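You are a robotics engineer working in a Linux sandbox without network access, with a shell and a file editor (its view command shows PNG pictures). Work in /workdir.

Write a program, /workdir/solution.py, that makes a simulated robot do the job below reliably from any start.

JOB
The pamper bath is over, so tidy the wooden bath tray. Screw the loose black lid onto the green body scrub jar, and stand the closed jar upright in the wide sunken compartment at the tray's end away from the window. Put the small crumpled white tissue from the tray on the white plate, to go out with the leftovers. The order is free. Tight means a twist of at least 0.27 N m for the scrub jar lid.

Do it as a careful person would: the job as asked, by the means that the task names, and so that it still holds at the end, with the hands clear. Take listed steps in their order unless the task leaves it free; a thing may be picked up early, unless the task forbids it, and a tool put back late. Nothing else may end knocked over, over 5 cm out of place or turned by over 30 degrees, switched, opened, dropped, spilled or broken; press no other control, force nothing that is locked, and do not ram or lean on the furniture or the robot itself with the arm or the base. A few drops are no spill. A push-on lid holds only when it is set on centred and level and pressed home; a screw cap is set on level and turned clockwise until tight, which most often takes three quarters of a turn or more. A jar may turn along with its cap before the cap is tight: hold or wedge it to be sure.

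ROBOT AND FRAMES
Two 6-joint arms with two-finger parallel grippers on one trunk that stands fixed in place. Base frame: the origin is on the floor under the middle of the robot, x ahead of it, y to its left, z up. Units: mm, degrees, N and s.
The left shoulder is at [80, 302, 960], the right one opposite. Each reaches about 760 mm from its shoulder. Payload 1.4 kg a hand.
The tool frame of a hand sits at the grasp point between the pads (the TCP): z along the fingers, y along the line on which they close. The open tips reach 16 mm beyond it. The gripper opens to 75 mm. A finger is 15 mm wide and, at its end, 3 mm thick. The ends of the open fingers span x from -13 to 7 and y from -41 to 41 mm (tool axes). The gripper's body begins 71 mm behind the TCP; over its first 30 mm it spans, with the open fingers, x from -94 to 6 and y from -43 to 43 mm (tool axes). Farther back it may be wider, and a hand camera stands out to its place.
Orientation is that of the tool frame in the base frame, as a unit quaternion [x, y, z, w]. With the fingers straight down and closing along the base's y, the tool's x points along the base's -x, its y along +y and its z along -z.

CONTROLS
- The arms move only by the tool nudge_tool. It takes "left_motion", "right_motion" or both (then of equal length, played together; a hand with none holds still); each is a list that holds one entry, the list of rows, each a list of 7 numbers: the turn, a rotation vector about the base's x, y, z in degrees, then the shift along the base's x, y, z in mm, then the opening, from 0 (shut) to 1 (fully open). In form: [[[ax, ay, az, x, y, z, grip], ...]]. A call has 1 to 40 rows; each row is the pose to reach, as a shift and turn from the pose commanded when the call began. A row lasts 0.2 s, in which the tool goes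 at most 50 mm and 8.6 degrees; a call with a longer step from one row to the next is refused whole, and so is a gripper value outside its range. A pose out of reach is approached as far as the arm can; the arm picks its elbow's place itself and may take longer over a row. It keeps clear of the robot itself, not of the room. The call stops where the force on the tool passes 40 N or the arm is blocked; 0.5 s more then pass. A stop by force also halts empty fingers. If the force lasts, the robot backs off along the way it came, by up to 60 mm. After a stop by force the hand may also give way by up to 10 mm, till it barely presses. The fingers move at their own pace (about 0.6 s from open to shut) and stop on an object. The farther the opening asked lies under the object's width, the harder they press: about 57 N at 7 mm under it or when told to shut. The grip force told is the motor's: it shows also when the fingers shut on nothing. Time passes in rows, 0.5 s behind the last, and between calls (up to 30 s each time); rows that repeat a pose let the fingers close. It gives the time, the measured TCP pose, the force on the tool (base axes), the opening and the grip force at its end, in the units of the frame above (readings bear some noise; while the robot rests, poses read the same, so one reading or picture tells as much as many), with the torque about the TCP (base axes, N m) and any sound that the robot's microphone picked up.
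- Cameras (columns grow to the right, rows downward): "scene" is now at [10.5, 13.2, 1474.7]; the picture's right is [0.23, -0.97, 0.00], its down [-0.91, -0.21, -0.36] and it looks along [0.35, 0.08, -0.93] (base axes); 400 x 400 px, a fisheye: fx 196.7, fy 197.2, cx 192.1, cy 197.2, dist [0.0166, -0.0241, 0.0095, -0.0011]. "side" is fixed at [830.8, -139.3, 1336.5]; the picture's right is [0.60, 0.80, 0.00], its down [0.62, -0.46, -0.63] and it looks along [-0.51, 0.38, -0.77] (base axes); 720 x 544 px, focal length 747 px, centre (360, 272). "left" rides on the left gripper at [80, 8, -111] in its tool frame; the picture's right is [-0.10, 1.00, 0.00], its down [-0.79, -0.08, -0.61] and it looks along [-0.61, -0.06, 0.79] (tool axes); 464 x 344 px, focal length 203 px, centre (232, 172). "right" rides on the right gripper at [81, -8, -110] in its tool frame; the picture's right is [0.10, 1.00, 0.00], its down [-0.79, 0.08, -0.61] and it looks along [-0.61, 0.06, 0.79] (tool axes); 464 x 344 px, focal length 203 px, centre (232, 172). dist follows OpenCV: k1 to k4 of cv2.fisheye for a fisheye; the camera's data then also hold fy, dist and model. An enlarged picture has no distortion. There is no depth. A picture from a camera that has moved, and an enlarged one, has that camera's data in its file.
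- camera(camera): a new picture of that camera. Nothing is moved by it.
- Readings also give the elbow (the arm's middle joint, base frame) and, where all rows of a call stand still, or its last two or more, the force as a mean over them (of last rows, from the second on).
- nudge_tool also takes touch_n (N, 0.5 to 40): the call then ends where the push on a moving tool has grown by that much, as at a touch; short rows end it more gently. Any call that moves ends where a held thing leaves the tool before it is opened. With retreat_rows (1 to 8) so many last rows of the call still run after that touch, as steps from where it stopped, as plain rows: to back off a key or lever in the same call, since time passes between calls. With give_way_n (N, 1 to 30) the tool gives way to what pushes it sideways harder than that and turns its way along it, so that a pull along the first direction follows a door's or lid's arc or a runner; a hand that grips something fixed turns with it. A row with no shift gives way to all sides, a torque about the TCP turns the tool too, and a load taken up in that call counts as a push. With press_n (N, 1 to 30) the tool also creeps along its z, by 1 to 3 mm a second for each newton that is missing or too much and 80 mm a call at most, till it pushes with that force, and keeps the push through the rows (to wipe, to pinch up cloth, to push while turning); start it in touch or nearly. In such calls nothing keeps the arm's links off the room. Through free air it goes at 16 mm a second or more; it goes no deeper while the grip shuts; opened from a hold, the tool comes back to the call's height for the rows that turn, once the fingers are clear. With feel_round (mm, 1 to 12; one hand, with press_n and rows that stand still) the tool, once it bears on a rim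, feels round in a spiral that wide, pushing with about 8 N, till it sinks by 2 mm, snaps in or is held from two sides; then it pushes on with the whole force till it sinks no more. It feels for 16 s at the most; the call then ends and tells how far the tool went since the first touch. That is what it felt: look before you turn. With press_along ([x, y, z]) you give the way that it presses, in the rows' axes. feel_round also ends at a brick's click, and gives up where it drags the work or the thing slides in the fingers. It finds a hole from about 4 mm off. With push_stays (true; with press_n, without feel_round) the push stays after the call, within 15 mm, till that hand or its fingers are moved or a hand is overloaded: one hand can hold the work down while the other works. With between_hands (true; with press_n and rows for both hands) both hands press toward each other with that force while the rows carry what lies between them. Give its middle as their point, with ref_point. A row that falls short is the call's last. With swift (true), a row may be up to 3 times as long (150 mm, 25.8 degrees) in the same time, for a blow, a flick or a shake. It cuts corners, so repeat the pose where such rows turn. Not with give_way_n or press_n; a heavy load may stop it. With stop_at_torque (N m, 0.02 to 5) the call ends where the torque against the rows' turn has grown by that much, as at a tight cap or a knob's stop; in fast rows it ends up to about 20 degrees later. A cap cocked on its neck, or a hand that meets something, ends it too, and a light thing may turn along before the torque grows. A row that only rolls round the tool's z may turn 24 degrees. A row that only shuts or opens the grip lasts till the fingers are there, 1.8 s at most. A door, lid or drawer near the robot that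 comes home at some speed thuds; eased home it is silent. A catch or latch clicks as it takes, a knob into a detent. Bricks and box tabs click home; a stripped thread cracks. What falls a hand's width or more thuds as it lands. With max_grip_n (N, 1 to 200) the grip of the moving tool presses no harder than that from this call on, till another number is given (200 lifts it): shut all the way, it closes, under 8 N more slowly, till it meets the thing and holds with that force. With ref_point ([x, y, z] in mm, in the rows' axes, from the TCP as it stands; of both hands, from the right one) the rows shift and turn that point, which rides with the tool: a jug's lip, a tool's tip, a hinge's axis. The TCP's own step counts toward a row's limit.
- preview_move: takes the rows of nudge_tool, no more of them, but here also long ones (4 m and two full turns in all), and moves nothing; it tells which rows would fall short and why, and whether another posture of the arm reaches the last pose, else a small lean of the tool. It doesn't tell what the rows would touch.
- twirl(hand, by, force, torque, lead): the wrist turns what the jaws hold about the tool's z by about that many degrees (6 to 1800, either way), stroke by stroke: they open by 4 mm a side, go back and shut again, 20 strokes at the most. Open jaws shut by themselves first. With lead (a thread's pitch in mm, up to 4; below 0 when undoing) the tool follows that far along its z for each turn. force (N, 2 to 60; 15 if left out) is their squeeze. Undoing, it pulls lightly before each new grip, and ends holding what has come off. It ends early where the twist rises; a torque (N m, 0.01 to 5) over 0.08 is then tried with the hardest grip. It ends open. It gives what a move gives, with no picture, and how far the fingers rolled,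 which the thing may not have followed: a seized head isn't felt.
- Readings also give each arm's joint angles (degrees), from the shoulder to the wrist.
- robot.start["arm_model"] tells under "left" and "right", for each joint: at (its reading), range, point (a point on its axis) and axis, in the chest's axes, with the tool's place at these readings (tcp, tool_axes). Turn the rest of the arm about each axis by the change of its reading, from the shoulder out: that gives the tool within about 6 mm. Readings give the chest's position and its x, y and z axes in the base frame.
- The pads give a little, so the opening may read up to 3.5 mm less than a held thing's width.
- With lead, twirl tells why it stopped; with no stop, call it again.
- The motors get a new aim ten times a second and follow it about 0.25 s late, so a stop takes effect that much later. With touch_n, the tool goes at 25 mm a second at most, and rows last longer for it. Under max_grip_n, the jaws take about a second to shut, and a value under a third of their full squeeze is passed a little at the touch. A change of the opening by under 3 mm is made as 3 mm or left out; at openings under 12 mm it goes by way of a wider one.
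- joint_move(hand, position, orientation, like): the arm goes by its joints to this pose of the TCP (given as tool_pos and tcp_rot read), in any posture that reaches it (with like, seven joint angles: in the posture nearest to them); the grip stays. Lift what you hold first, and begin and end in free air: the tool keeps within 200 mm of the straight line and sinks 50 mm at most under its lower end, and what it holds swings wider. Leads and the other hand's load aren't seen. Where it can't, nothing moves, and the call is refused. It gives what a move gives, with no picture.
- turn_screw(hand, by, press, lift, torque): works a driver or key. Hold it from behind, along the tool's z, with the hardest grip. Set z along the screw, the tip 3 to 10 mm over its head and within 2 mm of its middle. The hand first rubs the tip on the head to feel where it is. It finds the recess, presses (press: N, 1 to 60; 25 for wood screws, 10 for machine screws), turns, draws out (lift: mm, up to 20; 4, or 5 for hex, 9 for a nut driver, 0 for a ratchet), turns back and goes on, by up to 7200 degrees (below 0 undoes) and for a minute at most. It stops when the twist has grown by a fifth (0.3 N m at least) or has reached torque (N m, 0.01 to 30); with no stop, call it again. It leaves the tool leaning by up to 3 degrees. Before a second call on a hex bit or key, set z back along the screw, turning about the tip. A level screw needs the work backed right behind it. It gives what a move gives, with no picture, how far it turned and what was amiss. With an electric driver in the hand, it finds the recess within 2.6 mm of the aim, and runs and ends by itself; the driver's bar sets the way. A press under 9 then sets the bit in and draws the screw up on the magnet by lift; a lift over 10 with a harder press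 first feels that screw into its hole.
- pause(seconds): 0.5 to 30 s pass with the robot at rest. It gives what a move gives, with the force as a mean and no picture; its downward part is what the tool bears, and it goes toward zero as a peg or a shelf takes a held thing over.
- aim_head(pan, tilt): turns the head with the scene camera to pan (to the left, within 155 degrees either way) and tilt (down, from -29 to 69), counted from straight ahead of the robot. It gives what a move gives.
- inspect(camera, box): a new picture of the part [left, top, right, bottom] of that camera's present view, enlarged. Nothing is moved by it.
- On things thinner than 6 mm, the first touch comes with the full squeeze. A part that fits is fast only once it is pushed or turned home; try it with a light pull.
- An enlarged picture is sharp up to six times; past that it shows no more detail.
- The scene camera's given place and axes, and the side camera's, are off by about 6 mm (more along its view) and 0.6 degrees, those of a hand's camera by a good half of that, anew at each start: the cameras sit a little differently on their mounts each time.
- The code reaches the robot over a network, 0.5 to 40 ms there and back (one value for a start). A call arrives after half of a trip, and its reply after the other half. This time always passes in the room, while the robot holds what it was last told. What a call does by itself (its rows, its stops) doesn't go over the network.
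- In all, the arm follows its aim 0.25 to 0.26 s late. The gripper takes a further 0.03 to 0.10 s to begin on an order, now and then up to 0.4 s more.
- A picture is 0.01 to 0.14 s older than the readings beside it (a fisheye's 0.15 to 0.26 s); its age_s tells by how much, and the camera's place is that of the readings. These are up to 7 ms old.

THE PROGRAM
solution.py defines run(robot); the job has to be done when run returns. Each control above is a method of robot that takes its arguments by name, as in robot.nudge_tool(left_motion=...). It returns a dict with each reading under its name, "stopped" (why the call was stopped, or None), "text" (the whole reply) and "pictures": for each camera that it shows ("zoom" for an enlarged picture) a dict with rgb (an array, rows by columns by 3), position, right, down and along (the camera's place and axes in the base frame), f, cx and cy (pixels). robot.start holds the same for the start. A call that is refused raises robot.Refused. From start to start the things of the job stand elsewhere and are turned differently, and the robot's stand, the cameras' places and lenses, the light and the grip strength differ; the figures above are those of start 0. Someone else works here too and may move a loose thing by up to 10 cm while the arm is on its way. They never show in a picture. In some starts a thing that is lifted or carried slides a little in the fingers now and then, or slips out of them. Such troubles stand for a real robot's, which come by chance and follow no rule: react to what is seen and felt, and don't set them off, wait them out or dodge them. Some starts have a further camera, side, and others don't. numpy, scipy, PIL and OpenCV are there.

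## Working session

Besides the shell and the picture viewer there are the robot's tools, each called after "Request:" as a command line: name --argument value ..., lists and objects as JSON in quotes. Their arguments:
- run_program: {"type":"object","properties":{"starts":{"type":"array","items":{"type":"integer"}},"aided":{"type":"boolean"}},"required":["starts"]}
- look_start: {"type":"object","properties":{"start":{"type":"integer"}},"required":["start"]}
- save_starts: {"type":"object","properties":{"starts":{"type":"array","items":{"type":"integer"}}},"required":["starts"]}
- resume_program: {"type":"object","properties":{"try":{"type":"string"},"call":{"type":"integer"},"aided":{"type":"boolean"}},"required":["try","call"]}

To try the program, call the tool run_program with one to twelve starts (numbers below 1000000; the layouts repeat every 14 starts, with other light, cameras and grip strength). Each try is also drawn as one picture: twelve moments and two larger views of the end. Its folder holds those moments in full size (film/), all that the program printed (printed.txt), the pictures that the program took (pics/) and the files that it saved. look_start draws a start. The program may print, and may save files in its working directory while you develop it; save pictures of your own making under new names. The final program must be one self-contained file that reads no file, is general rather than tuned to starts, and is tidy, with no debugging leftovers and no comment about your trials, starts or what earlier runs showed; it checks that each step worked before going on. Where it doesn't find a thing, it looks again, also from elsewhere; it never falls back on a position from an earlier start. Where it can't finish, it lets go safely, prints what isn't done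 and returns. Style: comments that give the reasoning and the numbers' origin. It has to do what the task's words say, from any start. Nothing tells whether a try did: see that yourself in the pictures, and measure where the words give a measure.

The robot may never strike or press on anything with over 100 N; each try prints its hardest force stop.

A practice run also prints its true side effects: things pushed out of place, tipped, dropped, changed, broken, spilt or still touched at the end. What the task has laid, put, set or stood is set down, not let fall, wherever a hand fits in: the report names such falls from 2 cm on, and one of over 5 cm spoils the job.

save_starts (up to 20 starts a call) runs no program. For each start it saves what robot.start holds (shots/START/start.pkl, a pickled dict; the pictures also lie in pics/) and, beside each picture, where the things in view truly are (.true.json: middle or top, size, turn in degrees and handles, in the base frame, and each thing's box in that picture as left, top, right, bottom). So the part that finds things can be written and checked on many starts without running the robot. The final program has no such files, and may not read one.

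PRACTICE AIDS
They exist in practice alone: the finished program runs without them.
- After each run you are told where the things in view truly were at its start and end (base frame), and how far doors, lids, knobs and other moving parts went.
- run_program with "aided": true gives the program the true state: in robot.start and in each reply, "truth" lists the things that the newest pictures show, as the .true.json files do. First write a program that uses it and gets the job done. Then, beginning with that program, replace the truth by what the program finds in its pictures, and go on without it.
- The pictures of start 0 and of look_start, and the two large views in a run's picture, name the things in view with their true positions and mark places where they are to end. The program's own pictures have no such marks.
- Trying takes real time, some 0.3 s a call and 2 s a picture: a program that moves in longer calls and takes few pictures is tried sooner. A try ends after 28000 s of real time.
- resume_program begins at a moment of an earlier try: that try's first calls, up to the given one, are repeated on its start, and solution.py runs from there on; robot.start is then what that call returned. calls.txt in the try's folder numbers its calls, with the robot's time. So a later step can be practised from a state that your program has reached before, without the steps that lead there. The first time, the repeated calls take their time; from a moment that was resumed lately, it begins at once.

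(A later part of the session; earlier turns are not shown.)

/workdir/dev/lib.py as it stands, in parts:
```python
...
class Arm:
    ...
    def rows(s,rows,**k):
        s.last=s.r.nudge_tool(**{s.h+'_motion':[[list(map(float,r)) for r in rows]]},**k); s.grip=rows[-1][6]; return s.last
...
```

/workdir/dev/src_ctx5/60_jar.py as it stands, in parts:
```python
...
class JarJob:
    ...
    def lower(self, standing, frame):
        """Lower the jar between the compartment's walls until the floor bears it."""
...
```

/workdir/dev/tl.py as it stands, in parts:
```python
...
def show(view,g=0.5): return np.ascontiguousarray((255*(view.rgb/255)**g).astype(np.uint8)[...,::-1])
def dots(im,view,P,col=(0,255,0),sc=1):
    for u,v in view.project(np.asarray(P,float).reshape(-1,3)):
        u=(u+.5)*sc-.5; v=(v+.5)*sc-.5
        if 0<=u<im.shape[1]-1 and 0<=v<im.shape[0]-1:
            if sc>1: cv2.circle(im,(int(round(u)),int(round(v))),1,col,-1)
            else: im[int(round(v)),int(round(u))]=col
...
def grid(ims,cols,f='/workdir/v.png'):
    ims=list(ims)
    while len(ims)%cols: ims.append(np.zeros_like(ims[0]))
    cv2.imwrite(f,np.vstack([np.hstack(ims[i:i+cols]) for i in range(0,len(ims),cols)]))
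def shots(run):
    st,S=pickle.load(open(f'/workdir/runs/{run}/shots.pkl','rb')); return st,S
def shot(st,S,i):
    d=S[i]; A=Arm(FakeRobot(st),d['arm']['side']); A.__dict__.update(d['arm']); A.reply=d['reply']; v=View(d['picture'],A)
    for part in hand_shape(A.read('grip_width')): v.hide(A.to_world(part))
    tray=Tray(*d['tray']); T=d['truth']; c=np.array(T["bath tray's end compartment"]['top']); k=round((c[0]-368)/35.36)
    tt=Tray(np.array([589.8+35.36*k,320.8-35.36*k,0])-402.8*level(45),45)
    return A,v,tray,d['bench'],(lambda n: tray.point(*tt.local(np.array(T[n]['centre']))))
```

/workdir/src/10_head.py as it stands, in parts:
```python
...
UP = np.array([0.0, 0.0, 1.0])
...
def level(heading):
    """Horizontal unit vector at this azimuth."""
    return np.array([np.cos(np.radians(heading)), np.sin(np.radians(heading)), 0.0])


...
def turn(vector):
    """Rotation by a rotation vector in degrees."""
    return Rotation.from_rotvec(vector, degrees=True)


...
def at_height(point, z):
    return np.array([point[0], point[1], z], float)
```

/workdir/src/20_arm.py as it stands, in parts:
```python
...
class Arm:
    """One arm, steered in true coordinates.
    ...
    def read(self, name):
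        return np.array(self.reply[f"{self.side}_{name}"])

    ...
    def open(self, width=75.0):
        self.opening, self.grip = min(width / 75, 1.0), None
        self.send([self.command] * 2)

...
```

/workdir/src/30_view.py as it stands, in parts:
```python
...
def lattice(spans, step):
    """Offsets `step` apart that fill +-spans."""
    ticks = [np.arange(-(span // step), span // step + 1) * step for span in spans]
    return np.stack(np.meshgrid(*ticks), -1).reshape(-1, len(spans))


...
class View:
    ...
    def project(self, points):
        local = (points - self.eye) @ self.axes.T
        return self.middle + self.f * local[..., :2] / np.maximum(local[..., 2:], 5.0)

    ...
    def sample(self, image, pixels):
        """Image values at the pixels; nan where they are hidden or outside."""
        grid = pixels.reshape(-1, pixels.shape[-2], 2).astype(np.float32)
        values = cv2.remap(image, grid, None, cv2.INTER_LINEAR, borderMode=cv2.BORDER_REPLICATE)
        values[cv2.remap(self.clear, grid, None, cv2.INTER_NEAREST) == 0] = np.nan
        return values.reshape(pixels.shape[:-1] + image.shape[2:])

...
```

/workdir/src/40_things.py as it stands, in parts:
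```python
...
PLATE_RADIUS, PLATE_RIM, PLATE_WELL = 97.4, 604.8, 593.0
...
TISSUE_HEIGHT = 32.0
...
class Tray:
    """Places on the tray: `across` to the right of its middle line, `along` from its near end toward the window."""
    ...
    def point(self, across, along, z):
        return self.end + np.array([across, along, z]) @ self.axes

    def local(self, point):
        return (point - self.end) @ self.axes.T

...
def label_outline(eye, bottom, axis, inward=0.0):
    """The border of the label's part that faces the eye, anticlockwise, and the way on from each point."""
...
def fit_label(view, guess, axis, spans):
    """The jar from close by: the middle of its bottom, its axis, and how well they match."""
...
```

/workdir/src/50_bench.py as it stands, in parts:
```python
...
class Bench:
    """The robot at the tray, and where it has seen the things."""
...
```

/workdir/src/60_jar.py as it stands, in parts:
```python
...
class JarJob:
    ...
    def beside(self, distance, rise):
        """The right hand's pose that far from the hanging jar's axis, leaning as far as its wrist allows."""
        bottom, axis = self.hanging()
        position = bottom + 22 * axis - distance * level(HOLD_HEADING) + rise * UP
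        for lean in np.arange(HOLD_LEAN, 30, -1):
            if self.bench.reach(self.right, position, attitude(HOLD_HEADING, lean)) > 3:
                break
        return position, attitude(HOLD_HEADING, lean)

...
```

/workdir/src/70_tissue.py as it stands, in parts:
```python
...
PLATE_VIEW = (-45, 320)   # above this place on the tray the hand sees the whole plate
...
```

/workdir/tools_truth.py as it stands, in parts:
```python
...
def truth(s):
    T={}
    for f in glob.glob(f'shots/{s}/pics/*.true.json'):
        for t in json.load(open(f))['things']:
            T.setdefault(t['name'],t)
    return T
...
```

```bash
cd /workdir
cd dev && cat > x10.py <<'E'
from tl import *
old={}
for f in sorted(glob.glob('/workdir/dev/src_ctx5/*.py')): exec(compile(open(f).read(),f,'exec'),old)
R=[]
for d in sorted(glob.glob('/workdir/runs/039_start*')+glob.glob('/workdir/runs/040_start*')):
    run=d.split('/')[-1]
    if '4315' in run: continue
    st,S=shots(run); axis=turn(20*level(158)).apply(UP); F=np.array([level(68),level(158),UP]); row=[]
    for i,span in ((14,36),(15,12)):
        A,v,tray,b,tru=shot(st,S,i); g=at_height(tray.point(0,88,0),618)
        v0=old['View'](S[i]['picture'],A); v0.clear=v.clear
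        (p0,a0),m0=old['fit_label'](v0,g,axis,span); (p,a),m=fit_label(v,g,axis,(span,)*3)
        row+=[*(F@(p0+25*a0-p-25*a)),*(F@(a0-a)*57)[:2],100*m0,100*m]
    R.append(row)
R=np.array(R); print(R.mean(0),R.std(0),R.min(0),sep='\n')
E
python3 x10.py
cat > dbg.py <<'E'


# ================= development only =================
import os, pickle, sys, traceback
np.set_printoptions(precision=1, suppress=True, linewidth=200)
def stack(): return [f.name for f in traceback.extract_stack()[:-2] if f.name not in ('<lambda>', 'drive', 'run', '<module>', '_run_module_as_main', '_run_code', 'main', 'tried', 'attempt', '_run', 'run_path')]
class Spy:
    def __init__(s, robot, inject):
        s.r, s.start, s.Refused, s.n, s.truth, s.inject = robot, robot.start, robot.Refused, 0, {}, list(inject)
        s.note(robot.start)
    def note(s, rep):
        for t in rep.get('truth') or []: s.truth[t['name']] = t
    def slip(s, kw, who):
        """dev injection: (names in the stack, how many such calls to pass, share of the rows, opening)"""
        if not s.inject or 'left_motion' not in kw: return None
        names, skip, share, mode = s.inject[0]
        if not all(n in who for n in names): return None
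        if skip: s.inject[0] = (names, skip - 1, share, mode); return None
        s.inject.pop(0); rows = kw['left_motion'][0]; k = max(1, int(len(rows) * share))
        print('   INJECT', names, share, mode)
        s.r.nudge_tool(left_motion=[rows[:k]]); s.r.nudge_tool(left_motion=[[[0] * 6 + [1.0]] * 2]); s.n += 2
        if mode == 'up': s.r.nudge_tool(left_motion=[[[0, 0, 0, 0, 0, z, 1.0] for z in (3, 8, 14, 20, 25)]]); s.n += 1
        rep = s.r.nudge_tool(left_motion=[[[0] * 6 + [0.0]] * 2]); rep['stopped'] = 'injected: the held thing left the tool'
        return rep
    def __getattr__(s, name):
        if name.startswith('__'): raise AttributeError(name)
        f = getattr(s.r, name)
        def call(**kw):
            who = stack()[-8:]
            rep = s.slip(kw, who) or f(**kw); s.n += 1; s.note(rep); s.last = rep
            if 'left_tool_pos' in rep: TRACE.append(dict(n=s.n, name=name, who=who, kw={k: v for k, v in kw.items() if 'motion' not in k}, truth={t['name']: t for t in rep.get('truth') or []}, tool=BENCH and (BENCH.left.skew, BENCH.left.offset), **{k: v for k, v in rep.items() if k not in ('pictures', 'truth')}))
            if rep.get('stopped'): print('   STOP', s.n, '>'.join(who), rep['stopped'][:90])
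            for line in rep['text'].split('\n'):
                if any(w in line.lower() for w in ('sound', 'heard', 'thud', 'click', 'crack', 'slid', 'slip')): print('   TEXT', s.n, line[:200])
            return rep
        return call
SPY = None; BENCH = None; SHOTS = []; TRACE = []
def true_tray():
    c = np.array(SPY.truth["bath tray's end compartment"]['top']); k = round((c[0] - 368) / 35.36)
    return Tray(np.array([589.8 + 35.36 * k, 320.8 - 35.36 * k, 0]) - 402.8 * level(45), 45)
def tru(name):
    t = SPY.truth.get(name)
    return 'n/a' if not t or "bath tray's end compartment" not in SPY.truth else f"{true_tray().local(np.array(t['centre']))} t{t['tilt']}"
def loc(p): return None if p is None or BENCH.tray is None else BENCH.tray.local(p)
def armtxt(A): return f"{A.side[0].upper()} {loc(A.position)} h{A.heading:.0f} w{A.read('grip_width'):.1f}"
_init = Bench.__init__
def init(self, robot):
    global BENCH
    _init(self, robot); BENCH = self
Bench.__init__ = init
_look = Bench.seen
def seen(self, arm, picture):
    v = _look(self, arm, picture)
    if not SHOTS or SHOTS[-1]['picture'] is not picture:
        who = [w for w in stack() if w not in ('look', 'register', 'close_up', 'work', 'close_jar')]
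        SHOTS.append(dict(picture=picture, n=SPY.n, where=who[-1], who=who))
        print(f"  [{len(SHOTS)-1}] c{SPY.n} {'>'.join(who[-2:])}", armtxt(arm), *(('| tis', tru('crumpled tissue'), 'plate', tru('snack plate')) if {'take', 'put'} & set(who) else ('| jar', tru('body scrub jar'), 'lid', tru('scrub jar lid'))))
    SHOTS[-1].update(arm={k: x for k, x in arm.__dict__.items() if k not in ('robot', 'reply', 'chain')}, reply={k: x for k, x in arm.reply.items() if k != 'pictures'}, truth=dict(SPY.truth), bench={k: x for k, x in self.__dict__.items() if k in ('plate', 'jar', 'lid', 'tissue', 'glass')}, tray=(self.tray.end, self.tray.heading))
    return v
Bench.seen = seen
_cor = Arm.correct
def correct(self, r, s):
    _cor(self, r, s)
    if np.any(r): print('     corr', r, s, f"m{sys._getframe(1).f_locals.get('match', 0):.2f}")
Arm.correct = correct
def wrapfind(name):
    f = globals()[name]
    def g(*a, **k):
        r = f(*a, **k); caller = sys._getframe(1).f_code.co_name
        if BENCH.tray is not None and not caller.startswith(('find_', 'fit_')):
            if not isinstance(r, tuple): print('     ' + name, f'{r:.2f}')
            elif not isinstance(r[0], tuple): print('     ' + name, loc(r[0]), f'{r[1]:.2f}')
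            elif caller.startswith(('see_held', 'hold_jar')): print('     ' + name, 'dev', BENCH.tray.axes @ (r[0][0] - a[1]), (BENCH.tray.axes @ (r[0][1] - a[2]) * 57)[:2], f'{r[1]:.2f}')
            else: print('     ' + name, loc(r[0][0]), (BENCH.tray.axes @ r[0][1] * 57)[:2], f'{r[1]:.2f}')
        return r
    globals()[name] = g
for _n in 'find_mouth fit_lying_lid fit_raised_lid find_tissue find_wrapper fit_label find_jar tissue_on_plate find_plate find_lid find_label'.split(): wrapfind(_n)
_tw = Arm.twist
def twist(self, p, a):
    r = _tw(self, p, a)
    print(f'{r:.2f}', end=' ' if self.side == 'left' else f' h{BENCH.left.heading:.0f} | ')
    return r
Arm.twist = twist
_run = run
def drive(robot, inject=()):
    global SPY
    SPY = Spy(robot, inject)
    try: _run(SPY)
    except Exception: print('CRASH', traceback.format_exc()[-900:])
    print('END call', SPY.n, 't', SPY.last.get('time_s'))
    pickle.dump((SPY.start, SHOTS), open('shots.pkl', 'wb')); pickle.dump(TRACE, open('trace.pkl', 'wb'))
    print(' ' * 2500)
E
cat > r1.py <<'E'
def run(robot):
    print(os.getcwd())
    drive(robot)
E
```

```text
[-0.1 -0.  -0.2  0.3  0.1 67.9 68.5  0.  -0.  -0.1  0.1  0.  55.9 55.9]
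[ 0.1  0.   0.6  0.7  0.6  7.4  6.2  0.7  0.1  0.3  0.3  0.2  9.8 10.2]
[-0.4 -0.1 -2.8 -0.  -0.8 51.8 58.9 -1.5 -0.2 -0.8 -0.8 -0.4 42.9 39.3]
```

```bash
cd /workdir/dev && sed -i "s/^R=\[\]/old['LABEL']=(12.,53.); old['JAR_RADIUS']=37.; R=[]/" x10.py && python3 x10.py
```

```text
[-1.6  0.   2.   5.1  0.5 70.6 68.5  0.1  0.2  4.5  1.9  0.2 64.5 55.9]
[ 1.6  0.3  1.4  1.9  0.7  7.6  6.2  3.3  0.6  1.7  1.9  0.7  6.6 10.2]
[-4.8 -0.4 -0.9  1.8 -0.4 55.4 58.9 -3.7 -0.6  0.7 -1.3 -0.9 51.8 39.3]
```

```bash
cd /workdir && sed -i 's/position = bottom + 22 \* axis/position = bottom + 20 * axis/' src/60_jar.py && ./build r1
```

```text
1580 solution.py
```

Request:
run_program --starts '[4315,10]' --aided true

```text
start 4315: the program ran to its end; ended at 341 s after 181 calls; force stops 0; side effects: none; picture: runs/041_start4315/film.png
truly, at the start (base frame, mm): body scrub jar middle [448.0, 166.0, 629.0], turned -51.0 degrees; bath tray's end compartment top [403.0, 64.0, 570.0], turned -45.0 degrees; crumpled tissue middle [629.0, 400.0, 604.0], turned -15.0 degrees; snack plate middle [608.0, 238.0, 598.0], turned -45.0 degrees; scrub jar lid middle [516.0, 106.0, 595.0], turned -45.0 degrees; orange slice middle [687.0, 369.0, 733.0], turned -52.0 degrees; crumpled wrapper middle [595.0, 363.0, 599.0], turned -35.0 degrees; wine glass middle [697.0, 380.0, 697.0], turned -45.0 degrees; lime slice middle [698.0, 381.0, 721.0], turned -50.0 degrees; orange slice middle [708.0, 390.0, 722.0], turned -44.0 degrees; chocolate bar middle [656.0, 270.0, 604.0], turned -56.0 degrees; cheese slice middle [642.0, 200.0, 606.0], turned -33.0 degrees; cheese slice middle [640.0, 201.0, 602.0], turned -38.0 degrees; bath tray middle [625.0, 286.0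, 580.0], turned -45.0 degrees
truly, at the end (base frame, mm): body scrub jar middle [404.0, 72.0, 611.0], turned -150.0 degrees; bath tray's end compartment top [403.0, 64.0, 570.0], turned -45.0 degrees; crumpled tissue middle [582.0, 246.0, 609.0], turned -4.0 degrees; snack plate middle [608.0, 238.0, 598.0], turned -45.0 degrees; scrub jar lid middle [404.0, 72.0, 647.0], turned -51.0 degrees
truly, parts that move: wire book rest turns from 0 (shut) to 35 (open) degrees: -0 at the start, -0 to -0 on the way, -0 at the end

start 10: the program ran to its end; ended at 318 s after 169 calls; force stops 0; side effects: none; picture: runs/041_start10/film.png
truly, at the start (base frame, mm): body scrub jar middle [468.0, 123.0, 629.0], turned -49.0 degrees; bath tray's end compartment top [438.0, 28.0, 570.0], turned -45.0 degrees; crumpled tissue middle [665.0, 365.0, 604.0], turned -15.0 degrees; snack plate middle [643.0, 202.0, 598.0], turned -45.0 degrees; scrub jar lid middle [552.0, 71.0, 595.0], turned -45.0 degrees; orange slice middle [722.0, 334.0, 733.0], turned -52.0 degrees; crumpled wrapper middle [631.0, 328.0, 599.0], turned -35.0 degrees; wine glass middle [733.0, 345.0, 697.0], turned -45.0 degrees; lime slice middle [733.0, 346.0, 721.0], turned -50.0 degrees; orange slice middle [743.0, 355.0, 722.0], turned -44.0 degrees
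truly, at the end (base frame, mm): body scrub jar middle [435.0, 25.0, 611.0], turned -140.0 degrees; bath tray's end compartment top [438.0, 28.0, 570.0], turned -45.0 degrees; crumpled tissue middle [665.0, 365.0, 604.0], turned -15.0 degrees; snack plate middle [643.0, 202.0, 598.0], turned -45.0 degrees; scrub jar lid middle [435.0, 25.0, 648.0], turned -43.0 degrees
truly, parts that move: wire book rest turns from 0 (shut) to 35 (open) degrees: -0 at the start, -0 to -0 on the way, -0 at the end
```

```bash
cd /workdir && cut -c1-170 runs/041_start4315/printed.txt | grep -v '^ *$'
```

```text
/workdir/runs/041_start4315
     find_label [-41.8 192.2 588. ] 0.63
     find_lid [ 49.3 196.9 602. ] 0.78
     find_tissue [-78.9 483.1 604. ] 0.80
  [0] c8 overlook L [  9.4 188.4 769.9] h-44 w74.9 | jar [-40.8 193.1 629. ] t0 lid [ 49.7 198.7 595. ] t0
     corr [-0.6 -0.4  2.9] [-2.2  7.9  3.3] m0.95
  [1] c10 see_jar L [-50.2 193.4 716.5] h-44 w74.9 | jar [-40.8 193.1 629. ] t0 lid [ 49.7 198.7 595. ] t0
     corr [ 0.   0.1 -0.4] [-2.2 -1.4  0.6] m0.92
  [2] c11 see_jar L [-50.9 190.8 717.1] h-45 w74.9 | jar [-40.8 193.1 629. ] t0 lid [ 49.7 198.7 595. ] t0
     find_jar [-43.2 191.5 589.2] [-0.3  2.4] 0.79
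  [3] c12 see_jar L [-50.9 190.8 715.9] h-45 w74.9 | jar [-40.8 193.1 629. ] t0 lid [ 49.7 198.7 595. ] t0
     find_mouth [-43.4 193.8 670. ] 0.56
  [4] c15 take_jar L [-42.9 193.8 694.2] h-44 w74.9 | jar [-40.8 193.1 629. ] t0 lid [ 49.7 198.7 595. ] t0
     find_mouth [-43.4 193.1 669.8] 0.61
  [5] c22 lift_jar>see_held_jar L [-40.8 194.1 696. ] h-44 w66.9 | jar [-39.4 194.5 649. ] t0 lid [ 49.7 198.7 595. ] t0
     fit_label dev [ 2.2 -1.8 -1.1] [0.2 1.8] 0.79
  [6] c24 stand_jar>swing_jar L [  0.9  88.4 696.7] h-44 w66.9 | jar [  3.   88.4 650. ] t1 lid [ 49.7 198.7 595. ] t0
     corr [ 0.2 -0.5  0.5] [-1.6 -0.1 -0.7] m0.97
  [7] c25 swing_jar>see_held_jar L [ -0.2  87.3 696. ] h-44 w66.9 | jar [  3.   88.4 650. ] t1 lid [ 49.7 198.7 595. ] t0
     fit_label dev [ 2.8 -1.3 -2.9] [0.6 1.5] 0.77
  [8] c34 see_jar L [-10.2  86.1 715.2] h-45 w74.9 | jar [  5.1  89.1 611. ] t0 lid [ 49.7 198.7 595. ] t0
     corr [ 0.   0.  -0.1] [-0.5 -1.6  0.3] m0.92
  [9] c35 see_jar L [ -9.4  84.6 715.5] h-45 w74.9 | jar [  5.1  89.1 611. ] t0 lid [ 49.7 198.7 595. ] t0
     find_jar [  4.1  85.3 567.4] [-0.6  2.7] 0.59
  [10] c36 see_jar L [ -9.4  84.6 718.2] h-45 w74.9 | jar [  5.1  89.1 611. ] t0 lid [ 49.7 198.7 595. ] t0
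     find_mouth [  1.3  87.8 656.2] 0.69
  [11] c39 take_lid L [ 20.7 196.2 672.1] h-44 w74.9 | jar [  5.1  89.1 611. ] t0 lid [ 49.7 198.7 595. ] t0
     corr [-0.6  0.2 -0.4] [1.3 2.  1.2] m0.92
  [12] c40 take_lid>see_lid L [ 20.3 198.5 673.3] h-45 w74.9 | jar [  5.1  89.1 611. ] t0 lid [ 49.7 198.7 595. ] t0
     fit_lying_lid [ 47.1 200.  602.8] [-0.2  0.3] 0.84
  [13] c44 take_lid>see_lid L [ 21.2 199.7 627.8] h-45 w74.9 | jar [  5.1  89.1 611. ] t0 lid [ 49.7 198.7 595. ] t0
     fit_lying_lid [ 46.9 198.1 601.7] [-0.4  0.1] 0.81
  [14] c48 take_lid>see_lid L [ 48.  197.5 607.6] h-44 w73.6 | jar [  5.1  89.1 611. ] t0 lid [ 56.8 200.1 595. ] t0
     fit_lying_lid [ 53.  197.5 602.7] [0. 0.] 0.51
  [15] c52 put_lid>see_held_lid L [ 36.5  87.3 690.9] h-45 w73.6 | jar [  5.1  89.1 611. ] t0 lid [ 45.5  88.4 678. ] t0
     fit_raised_lid dev [ 1.4  0.4 -0.5] [-0.3  0.2] 0.74
  [16] c53 put_lid L [ 36.5  87.3 690.9] h-45 w73.6 | jar [  5.1  89.1 611. ] t0 lid [ 45.5  88.4 678. ] t0
     corr [0.5 0.1 0.5] [-0.9 -0.5  1.2] m0.94
     find_mouth [  1.3  87.5 653.2] 0.73
  [17] c59 put_lid>see_held_lid L [  0.  88. 663.] h-45 w73.6 | jar [ 10.8  89.1 611. ] t1 lid [ 10.8  89.1 651. ] t1
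     fit_raised_lid dev [ 1.1  0.3 -0.4] [ 0.6 -0. ] 0.83
  [18] c65 lift_jar>see_held_jar L [ 12.9  89.7 699.6] h-141 w73.6 | jar [ 13.6  89.1 648. ] t1 lid [ 12.9  88.4 685. ] t1
     fit_label dev [ 0.5 -3.6 -4. ] [-0.5  0.3] 0.84
  [19] c68 swing_jar L [-10.7 114.4 704.3] h54 w73.6 | jar [ -1.9 108.9 654. ] t19 lid [ -6.9 120.9 689. ] t19
     corr [ 0.1 -0.7  0. ] [ 4.1 -0.4 -0.4] m0.97
  [20] c69 swing_jar>see_held_jar L [ -7.5 117.  703.9] h54 w73.6 | jar [ -1.9 108.9 654. ] t19 lid [ -6.9 120.9 689. ] t19
     fit_label dev [-0.5  0.5 -3.3] [0.2 0.3] 0.95
  [21] c72 hold_jar R [ 44.1  -4.8 645.3] h68 w74.9 | jar [ -1.9 110.3 654. ] t19 lid [ -6.9 120.9 689. ] t19
     fit_label dev [-11.8  15.    5.1] [ 5.5 -7.2] 0.50
     corr [-6.5  0.9  0.5] [ -0.7 -15.9   8.8] m0.00
  [22] c74 hold_jar R [ 26.6  40.7 649.2] h68 w74.9 | jar [ -1.9 110.3 654. ] t19 lid [ -6.9 120.9 690. ] t19
     fit_label dev [-5.3 10.6 11.5] [ 3.1 -5.8] 0.64
     corr [-4.6  1.4  0.1] [-3.  -9.4 -5.7] m0.00
0.12 -0.07 h46 | 0.13 -0.09 h37 | 0.12 -0.02 h28 | 0.12 -0.02 h19 | 0.11 -0.07 h10 | 0.23 -0.14 h1 | 0.40 -0.19 h-6 | 0.48 -0.30 h-9 | 0.51 -0.36 h-12 | 0.55 -0.36 h-15 |
Trouble: the right arm does not reach [400.  40. 646.].
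Trouble: the right arm does not reach [399.  40. 646.].
Trouble: the right arm does not reach [399.  41. 653.].
     find_plate [ 21.6 356.  604.8] 0.92
     find_label [ -9.8  91.  588. ] 0.38
     find_label [ -5.6  96.3 570. ] 0.40
     find_lid [-175.7  221.7  602. ] 0.49
     find_tissue [-79.2 482.6 604. ] 0.81
  [23] c113 overlook L [  8.7 190.8 771.6] h-45 w74.9 | jar [ -5.5  95.5 611. ] t0 lid [ -5.5  95.5 647. ] t0
     corr [-0.1  0.8 -0. ] [0.2 1.3 2.4] m0.92
  [24] c115 see_jar L [-14.5  96.8 717.1] h-45 w74.9 | jar [ -5.5  95.5 611. ] t0 lid [ -5.5  95.5 647. ] t0
     corr [-0.1 -0.4  0.1] [-3.8 -2.2 -0.4] m0.92
  [25] c116 see_jar L [-15.7  92.6 716.7] h-44 w74.9 | jar [ -5.5  95.5 611. ] t0 lid [ -5.5  95.5 647. ] t0
     find_jar [ -4.8  92.9 569.9] [-2.7  1.1] 0.50
  [26] c117 see_jar L [-15.7  92.6 716.9] h-44 w74.9 | jar [ -5.5  95.5 611. ] t0 lid [ -5.5  95.5 647. ] t0
     find_mouth [-14.2  94.6 643.5] 0.17
     fit_raised_lid [ -9.4  93.7 657.8] [ 0.2 -1.1] 0.73
Done: closing the scrub jar and standing it in the end compartment.
     find_plate [ 21.1 356.7 604.8] 0.92
     find_label [ -9.8  91.7 588. ] 0.37
     find_label [ -5.4  96.4 570. ] 0.39
     find_lid [-175.7  221.3  602. ] 0.51
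     find_tissue [-79.3 482.7 604. ] 0.81
  [27] c123 overlook L [  9.5 191.1 770.4] h-44 w74.9 | jar [ -5.5  95.5 611. ] t0 lid [ -5.5  95.5 647. ] t0
     corr [ 0.1  0.4 -0.1] [3.4 1.6 0.3] m0.93
  [28] c125 overlook L [-43.4 321.8 770.9] h-44 w74.9 | jar [ -5.5  95.5 611. ] t0 lid [ -5.5  95.5 647. ] t0
     corr [-0.2 -0.3 -0.3] [-1.4  0.7  0.2] m0.88
  [29] c127 take>hover L [-119.6  454.3  763.7] h-10 w54.1 | tis [-78.3 486.5 604. ] t0 plate [ 21.4 357.1 598. ] t0
     corr [-0.8 -0.  -0.7] [ 1.9  0.4 -1.5] m0.88
  [30] c128 take>hover L [-118.5  455.9  762.2] h-10 w54.1 | tis [-78.3 486.5 604. ] t0 plate [ 21.4 357.1 598. ] t0
     find_tissue [-79.7 488.7 604. ] 0.73
     find_wrapper [-81.5 437.8 599. ] 0.84
  [31] c130 take>hover L [-119.   456.2  709. ] h-5 w54.1 | tis [-78.3 486.5 604. ] t0 plate [ 21.4 357.1 598. ] t0
     corr [-0.6  0.5 -1.2] [ 2.2 -2.   0.5] m0.71
  [32] c131 take>hover L [-116.   456.3  709.6] h-6 w54.1 | tis [-78.3 486.5 604. ] t0 plate [ 21.4 357.1 598. ] t0
     find_tissue [-75.3 491.  604. ] 0.68
  [33] c138 put L [  9.7 356.3 646.2] h-5 w20.8 | tis [  3.7 347.9 645. ] t28 plate [ 21.4 357.1 598. ] t0
     find_plate [ 23.2 359.3 604.8] 0.65
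  [34] c145 overlook L [-45.  320.2 769.5] h-44 w36.8 | jar [ -5.5  95.5 611. ] t0 lid [ -5.5  95.5 647. ] t0
     corr [ 1.4 -0.4  2. ] [-3.1  2.   0.4] m0.85
     tissue_on_plate 0.95
Trouble: the tissue does not show on the plate.
     find_plate [ 21.1 356.8 604.8] 0.92
     find_label [ -9.7  91.5 588. ] 0.36
     find_label [ -5.2  96.6 570. ] 0.38
     find_lid [-177.2  221.3  602. ] 0.50
     find_tissue [-38.  629.9 604. ] 0.77
  [35] c150 overlook L [  9.6 189.3 768.7] h-44 w74.6 | jar [ -5.5  95.5 611. ] t0 lid [ -5.5  95.5 647. ] t0
     corr [0.1 0.  0.3] [-0.4 -3.6 -1.1] m0.92
  [36] c152 overlook L [-45.6 319.6 767.1] h-45 w74.6 | jar [ -5.5  95.5 611. ] t0 lid [ -5.5  95.5 647. ] t0
     corr [-0.  -0.2 -0.3] [-1.8  0.5  1.1] m0.88
     tissue_on_plate 0.75
Trouble: the hand has no room above the tissue.
     find_plate [ 21.1 356.7 604.8] 0.91
     find_label [ -9.8  91.4 588. ] 0.37
     find_label [ -5.2  96.6 570. ] 0.39
     find_lid [-177.2  221.3  602. ] 0.50
     find_tissue [-38.  629.9 604. ] 0.77
  [37] c157 overlook L [  9.2 190.7 770.5] h-45 w74.6 | jar [ -5.5  95.5 611. ] t0 lid [ -5.5  95.5 647. ] t0
     corr [0.1 0.3 0.3] [ 2.5 -0.4 -0.7] m0.92
  [38] c159 overlook L [-44.3 320.2 769.6] h-45 w74.6 | jar [ -5.5  95.5 611. ] t0 lid [ -5.5  95.5 647. ] t0
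     corr [-0.1 -0.2 -0.3] [-2.7  0.8  0.6] m0.89
     tissue_on_plate 0.84
Trouble: the hand has no room above the tissue.
     find_plate [ 21.1 356.7 604.8] 0.91
     find_label [-10.   91.9 588. ] 0.37
     find_label [ -5.6  96.6 570. ] 0.39
     find_lid [-175.4  221.7  602. ] 0.49
     find_tissue [-38.  629.9 604. ] 0.77
  [39] c164 overlook L [  9.2 191.3 769.1] h-44 w74.6 | jar [ -5.5  95.5 611. ] t0 lid [ -5.5  95.5 647. ] t0
     corr [0.1 0.2 0.3] [ 2.5 -0.3 -0.5] m0.93
  [40] c166 overlook L [-45.7 320.2 769. ] h-45 w74.6 | jar [ -5.5  95.5 611. ] t0 lid [ -5.5  95.5 647. ] t0
     corr [-0.1 -0.2 -0.4] [-1.6  0.2  0.6] m0.89
     tissue_on_plate 0.93
Trouble: the hand has no room above the tissue.
     find_plate [ 20.9 356.6 604.8] 0.91
     find_label [-10.   91.5 588. ] 0.36
     find_label [ -5.4  96.4 570. ] 0.38
     find_lid [-176.8  221.7  602. ] 0.49
     find_tissue [-38.  629.8 604. ] 0.77
  [41] c171 overlook L [ 10.  188.7 769.5] h-44 w74.6 | jar [ -5.5  95.5 611. ] t0 lid [ -5.5  95.5 647. ] t0
     corr [0.1 0.1 0.4] [ 1.3 -0.9 -1.2] m0.93
  [42] c173 overlook L [-46.3 321.1 769.4] h-45 w74.6 | jar [ -5.5  95.5 611. ] t0 lid [ -5.5  95.5 647. ] t0
     corr [-0.1 -0.2 -0.4] [-1.9  0.5  0.9] m0.89
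     tissue_on_plate 0.82
Trouble: the hand has no room above the tissue.
     find_plate [ 21.1 356.7 604.8] 0.92
     find_label [ -9.7  90.8 588. ] 0.38
     find_label [ -5.2  96.3 570. ] 0.40
     find_lid [-175.9  221.1  602. ] 0.50
     find_tissue [-38.  629.9 604. ] 0.77
  [43] c178 overlook L [  7.4 190.  769.2] h-44 w74.6 | jar [ -5.5  95.5 611. ] t0 lid [ -5.5  95.5 647. ] t0
     corr [0.1 0.3 0.3] [ 2.3 -0.2 -0.3] m0.93
  [44] c180 overlook L [-44.  320.2 769.3] h-44 w74.6 | jar [ -5.5  95.5 611. ] t0 lid [ -5.5  95.5 647. ] t0
     corr [-0.1 -0.2 -0.3] [-1.9  0.6  0.7] m0.89
     tissue_on_plate 0.88
Trouble: the hand has no room above the tissue.
Not done: putting the tissue on the plate.
END call 181 t 340.6
```

```bash
cd /workdir && cut -c1-170 runs/041_start10/printed.txt | grep -v '^ *$' | awk '/Done: clos/{f=1} f' | head -40
```

```text
Done: closing the scrub jar and standing it in the end compartment.
     find_plate [ 21.4 356.8 604.8] 0.93
     find_label [ -5.7  78.7 588. ] 0.50
     find_label [ -0.6  83.9 570. ] 0.52
     find_lid [-184.   220.2  602. ] 0.55
     find_tissue [-35.7 629.6 604. ] 0.83
  [27] c131 overlook L [ 10.  191.2 772. ] h-45 w75.0 | jar [ -0.3  84.2 611. ] t0 lid [ -0.3  84.2 648. ] t0
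     corr [-1.2  0.8 -0.2] [-0.1 -1.9 -5.1] m0.95
  [28] c133 overlook L [-44.6 319.3 771.6] h-45 w75.0 | jar [ -0.3  84.2 611. ] t0 lid [ -0.3  84.2 648. ] t0
     corr [-1.2  0.2 -0.4] [-3.1 -4.9  0.9] m0.89
Trouble: the hand has no room above the tissue.
     find_plate [ 21.6 356.7 604.8] 0.93
     find_label [ -5.   79.1 588. ] 0.51
     find_label [  0.7  84.4 570. ] 0.53
     find_lid [-184.   219.9  602. ] 0.56
     find_tissue [-35.6 629.7 604. ] 0.83
  [29] c138 overlook L [  8.5 189.9 767.6] h-45 w75.0 | jar [ -0.3  84.2 611. ] t0 lid [ -0.3  84.2 648. ] t0
     corr [ 1.2 -0.1  0.4] [ 2.4  4.7 -0.5] m0.95
  [30] c140 overlook L [-45.4 319.6 769.4] h-45 w75.0 | jar [ -0.3  84.2 611. ] t0 lid [ -0.3  84.2 648. ] t0
     corr [-1.2  0.1 -0.3] [-2.7 -4.7  0.6] m0.88
Trouble: the hand has no room above the tissue.
     find_plate [ 21.4 356.8 604.8] 0.93
     find_label [ -5.   79.1 588. ] 0.52
     find_label [ -0.   84.4 570. ] 0.55
     find_lid [-184.   219.2  602. ] 0.56
     find_tissue [-35.8 629.7 604. ] 0.83
  [31] c145 overlook L [ 10.  192.1 769.2] h-45 w75.0 | jar [ -0.3  84.2 611. ] t0 lid [ -0.3  84.2 648. ] t0
     corr [ 1.2 -0.   0.3] [ 2.7  4.6 -0.6] m0.95
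  [32] c147 overlook L [-44.7 318.5 769.5] h-45 w75.0 | jar [ -0.3  84.2 611. ] t0 lid [ -0.3  84.2 648. ] t0
     corr [-1.3  0.  -0.4] [-2.7 -4.4  0.4] m0.88
Trouble: the hand has no room above the tissue.
     find_plate [ 21.4 356.8 604.8] 0.93
     find_label [ -6.1  79.5 588. ] 0.49
     find_label [ -0.7  84.4 570. ] 0.51
     find_lid [-184.   219.9  602. ] 0.55
     find_tissue [-35.6 629.6 604. ] 0.83
  [33] c152 overlook L [  9.5 190.7 769.1] h-45 w75.0 | jar [ -0.3  84.2 611. ] t0 lid [ -0.3  84.2 648. ] t0
     corr [1.4 0.  0.4] [ 2.9  4.5 -0.1] m0.96
  [34] c154 overlook L [-45.5 319.1 770.3] h-45 w75.0 | jar [ -0.3  84.2 611. ] t0 lid [ -0.3  84.2 648. ] t0
     corr [-1.4 -0.  -0.4] [-2.5 -4.5 -0. ] m0.88
```

```bash
cd /workdir
ls runs/041_start10/pics | tr '\n' ' ' | cut -c1-900; cd dev && cat > y1.py <<'E'
from tl import *
import json
ims=[]
st,S=shots('041_start4315')
for i,span in ((21,36),(22,12)):
    A,v,tray,b,tru=shot(st,S,i); axis=turn(20*level(158)).apply(UP); g=tru('body scrub jar')-41*axis
    (p,a),m=fit_label(v,g,axis,(span,)*3); im=show(v); dots(im,v,p+label_outline(v.eye,p,a)[0],(0,0,255)); ims.append(cv2.resize(im,(600,445)))
for i in (28,34):
    A,v,tray,b,tru=shot(st,S,i); ims.append(cv2.resize(show(v,.8),(600,445)))
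for run in ('041_start4315','041_start10'):
    f=sorted(glob.glob(f'/workdir/runs/{run}/pics/*zoom*.png'))
    f=[x for x in f if cv2.imread(x).shape[0]==cv2.imread(x).shape[1]][-1]
    im=cv2.imread(f); print(f,im.shape); im=(255*(im/255)**.6).astype(np.uint8); ims.append(cv2.copyMakeBorder(cv2.resize(im,(445,445)),0,0,0,155,0))
grid(ims,3)
E
python3 y1.py
```

```text
000_left.json 000_left.png 000_right.json 000_right.png 000_scene.json 000_scene.png 000_side.json 000_side.png 001_zoom.json 001_zoom.png 003_zoom.json 003_zoom.png 006_zoom.json 006_zoom.png 009_zoom.json 009_zoom.png 012_left.json 012_left.png 014_left.json 014_left.png 015_zoom.json 015_zoom.png 016_zoom.json 016_zoom.png 020_zoom.json 020_zoom.png 027_zoom.json 027_zoom.png 030_left.json 030_left.png 031_zoom.json 031_zoom.png 042_left.json 042_left.png 043_zoom.json 043_zoom.png 044_zoom.json 044_zoom.png 048_left.json 048_left.png 049_zoom.json 049_zoom.png 052_zoom.json 052_zoom.png 057_zoom.json 057_zoom.png 063_zoom.json 063_zoom.png 064_left.json 064_left.png 076_zoom.json 076_zoom.png 084_zoom.json 084_zoom.png 088_left.json 088_left.png 089_zoom.json 089_zoom.png 093_zoom.json 093_zoom.png 095_zoom.json 095_zoom.png 146_zoom.json 146_zoom.png 148_left.json 148_left.png 150_l
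/workdir/runs/041_start4315/pics/210_zoom.png (400, 400, 3)
/workdir/runs/041_start10/pics/197_zoom.png (400, 400, 3)
```

View /workdir/v.png

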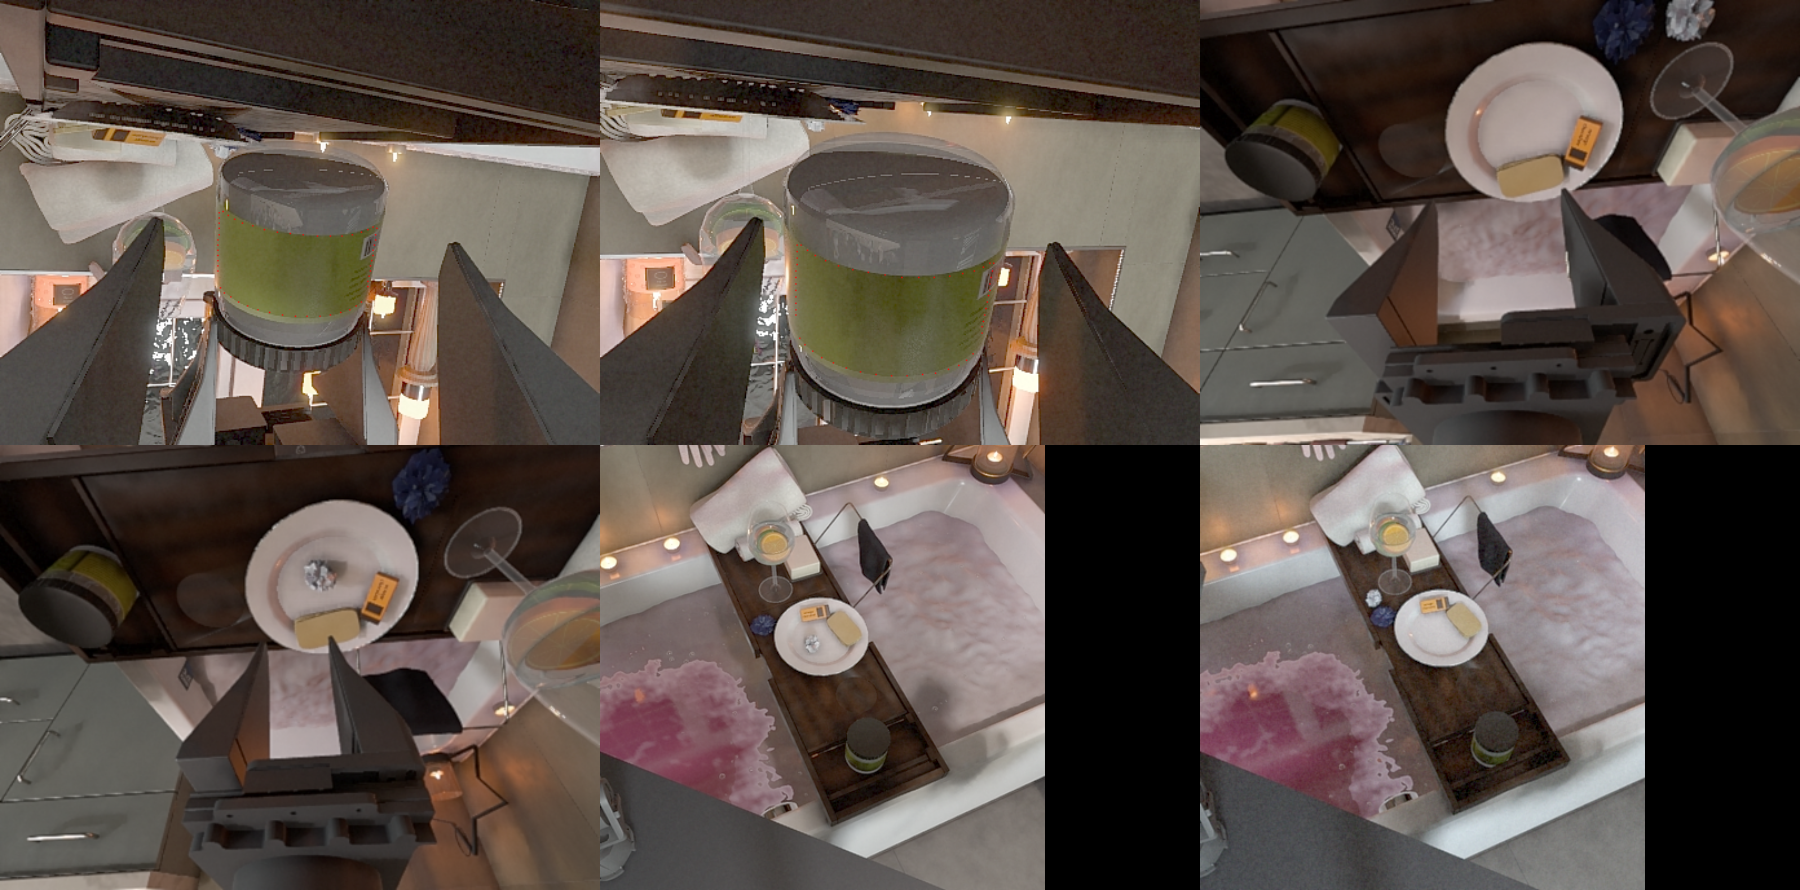

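```bash
cd /workdir/dev && cat > y2.py <<'E'
from tl import *
def top(view, plate):
    offsets = lattice((64, 64, 0), 4.0)
    places = at_height(plate, PLATE_WELL + TISSUE_HEIGHT / 2) + offsets[np.linalg.norm(offsets, axis=1) <= 64]
    pixels = view.project(places[:, None] + lattice((12, 12, 0), 3.0))
    mm = view.f / np.linalg.norm(plate - view.eye)
    red, _, blue = np.moveaxis(np.log(cv2.GaussianBlur(view.rgb, (0, 0), mm) + 8), -1, 0)
    creases = np.abs(blue - cv2.GaussianBlur(blue, (0, 0), 3 * mm))
    tint=view.sample(blue-red,pixels); busy=np.median(view.sample(creases,pixels),axis=1); busy-=np.nanpercentile(busy,20)
    china=np.nanpercentile(np.median(tint,axis=1),70)
    out=[]
    for pct,th in ((10,-.1),(20,-.05),(35,0.02)):
        ok=np.percentile(tint,pct,axis=1)-china>th; out.append(np.nanmax(np.where(ok,busy,0)))
    return np.array(out)*1000
B=[];Af=[]
for d in sorted(glob.glob('/workdir/runs/039_start*')+glob.glob('/workdir/runs/040_start*')):
    run=d.split('/')[-1]
    if '4315' in run: continue
    st,S=shots(run); ov=[i for i,s in enumerate(S) if s['where']=='overlook']
    for i,L in ((ov[0],B),(ov[1],B),(ov[2],Af)):
        A,v,tray,b,tru=shot(st,S,i); L.append(top(v,b['plate']))
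print('before',np.max(B,0),np.mean(B,0),'after',np.min(Af,0),np.mean(Af,0))
for run,I in (('041_start4315',(27,28,34,35,36,38)),('041_start10',(27,28,30))):
    st,S=shots(run)
    for i in I: A,v,tray,b,tru=shot(st,S,i); print(run,i,top(v,b['plate']))
E
python3 y2.py 2>/dev/null
```

```text
before [11.7 17.6 28.3] [ 7.9 11.9 12. ] after [62.6 62.6 62.6] [81.2 82.7 82.9]
041_start4315 27 [10.3 14.  12.3]
041_start4315 28 [17.8 21.1  0. ]
041_start4315 34 [113.1 113.1 113.1]
041_start4315 35 [84.2 84.2 84.2]
041_start4315 36 [124.5 124.5 124.5]
041_start4315 38 [113.9 113.9 113.9]
041_start10 27 [ 8.9 10.2  0. ]
041_start10 28 [ 8.7 16.5  0. ]
041_start10 30 [12.5 17.1  0. ]
```

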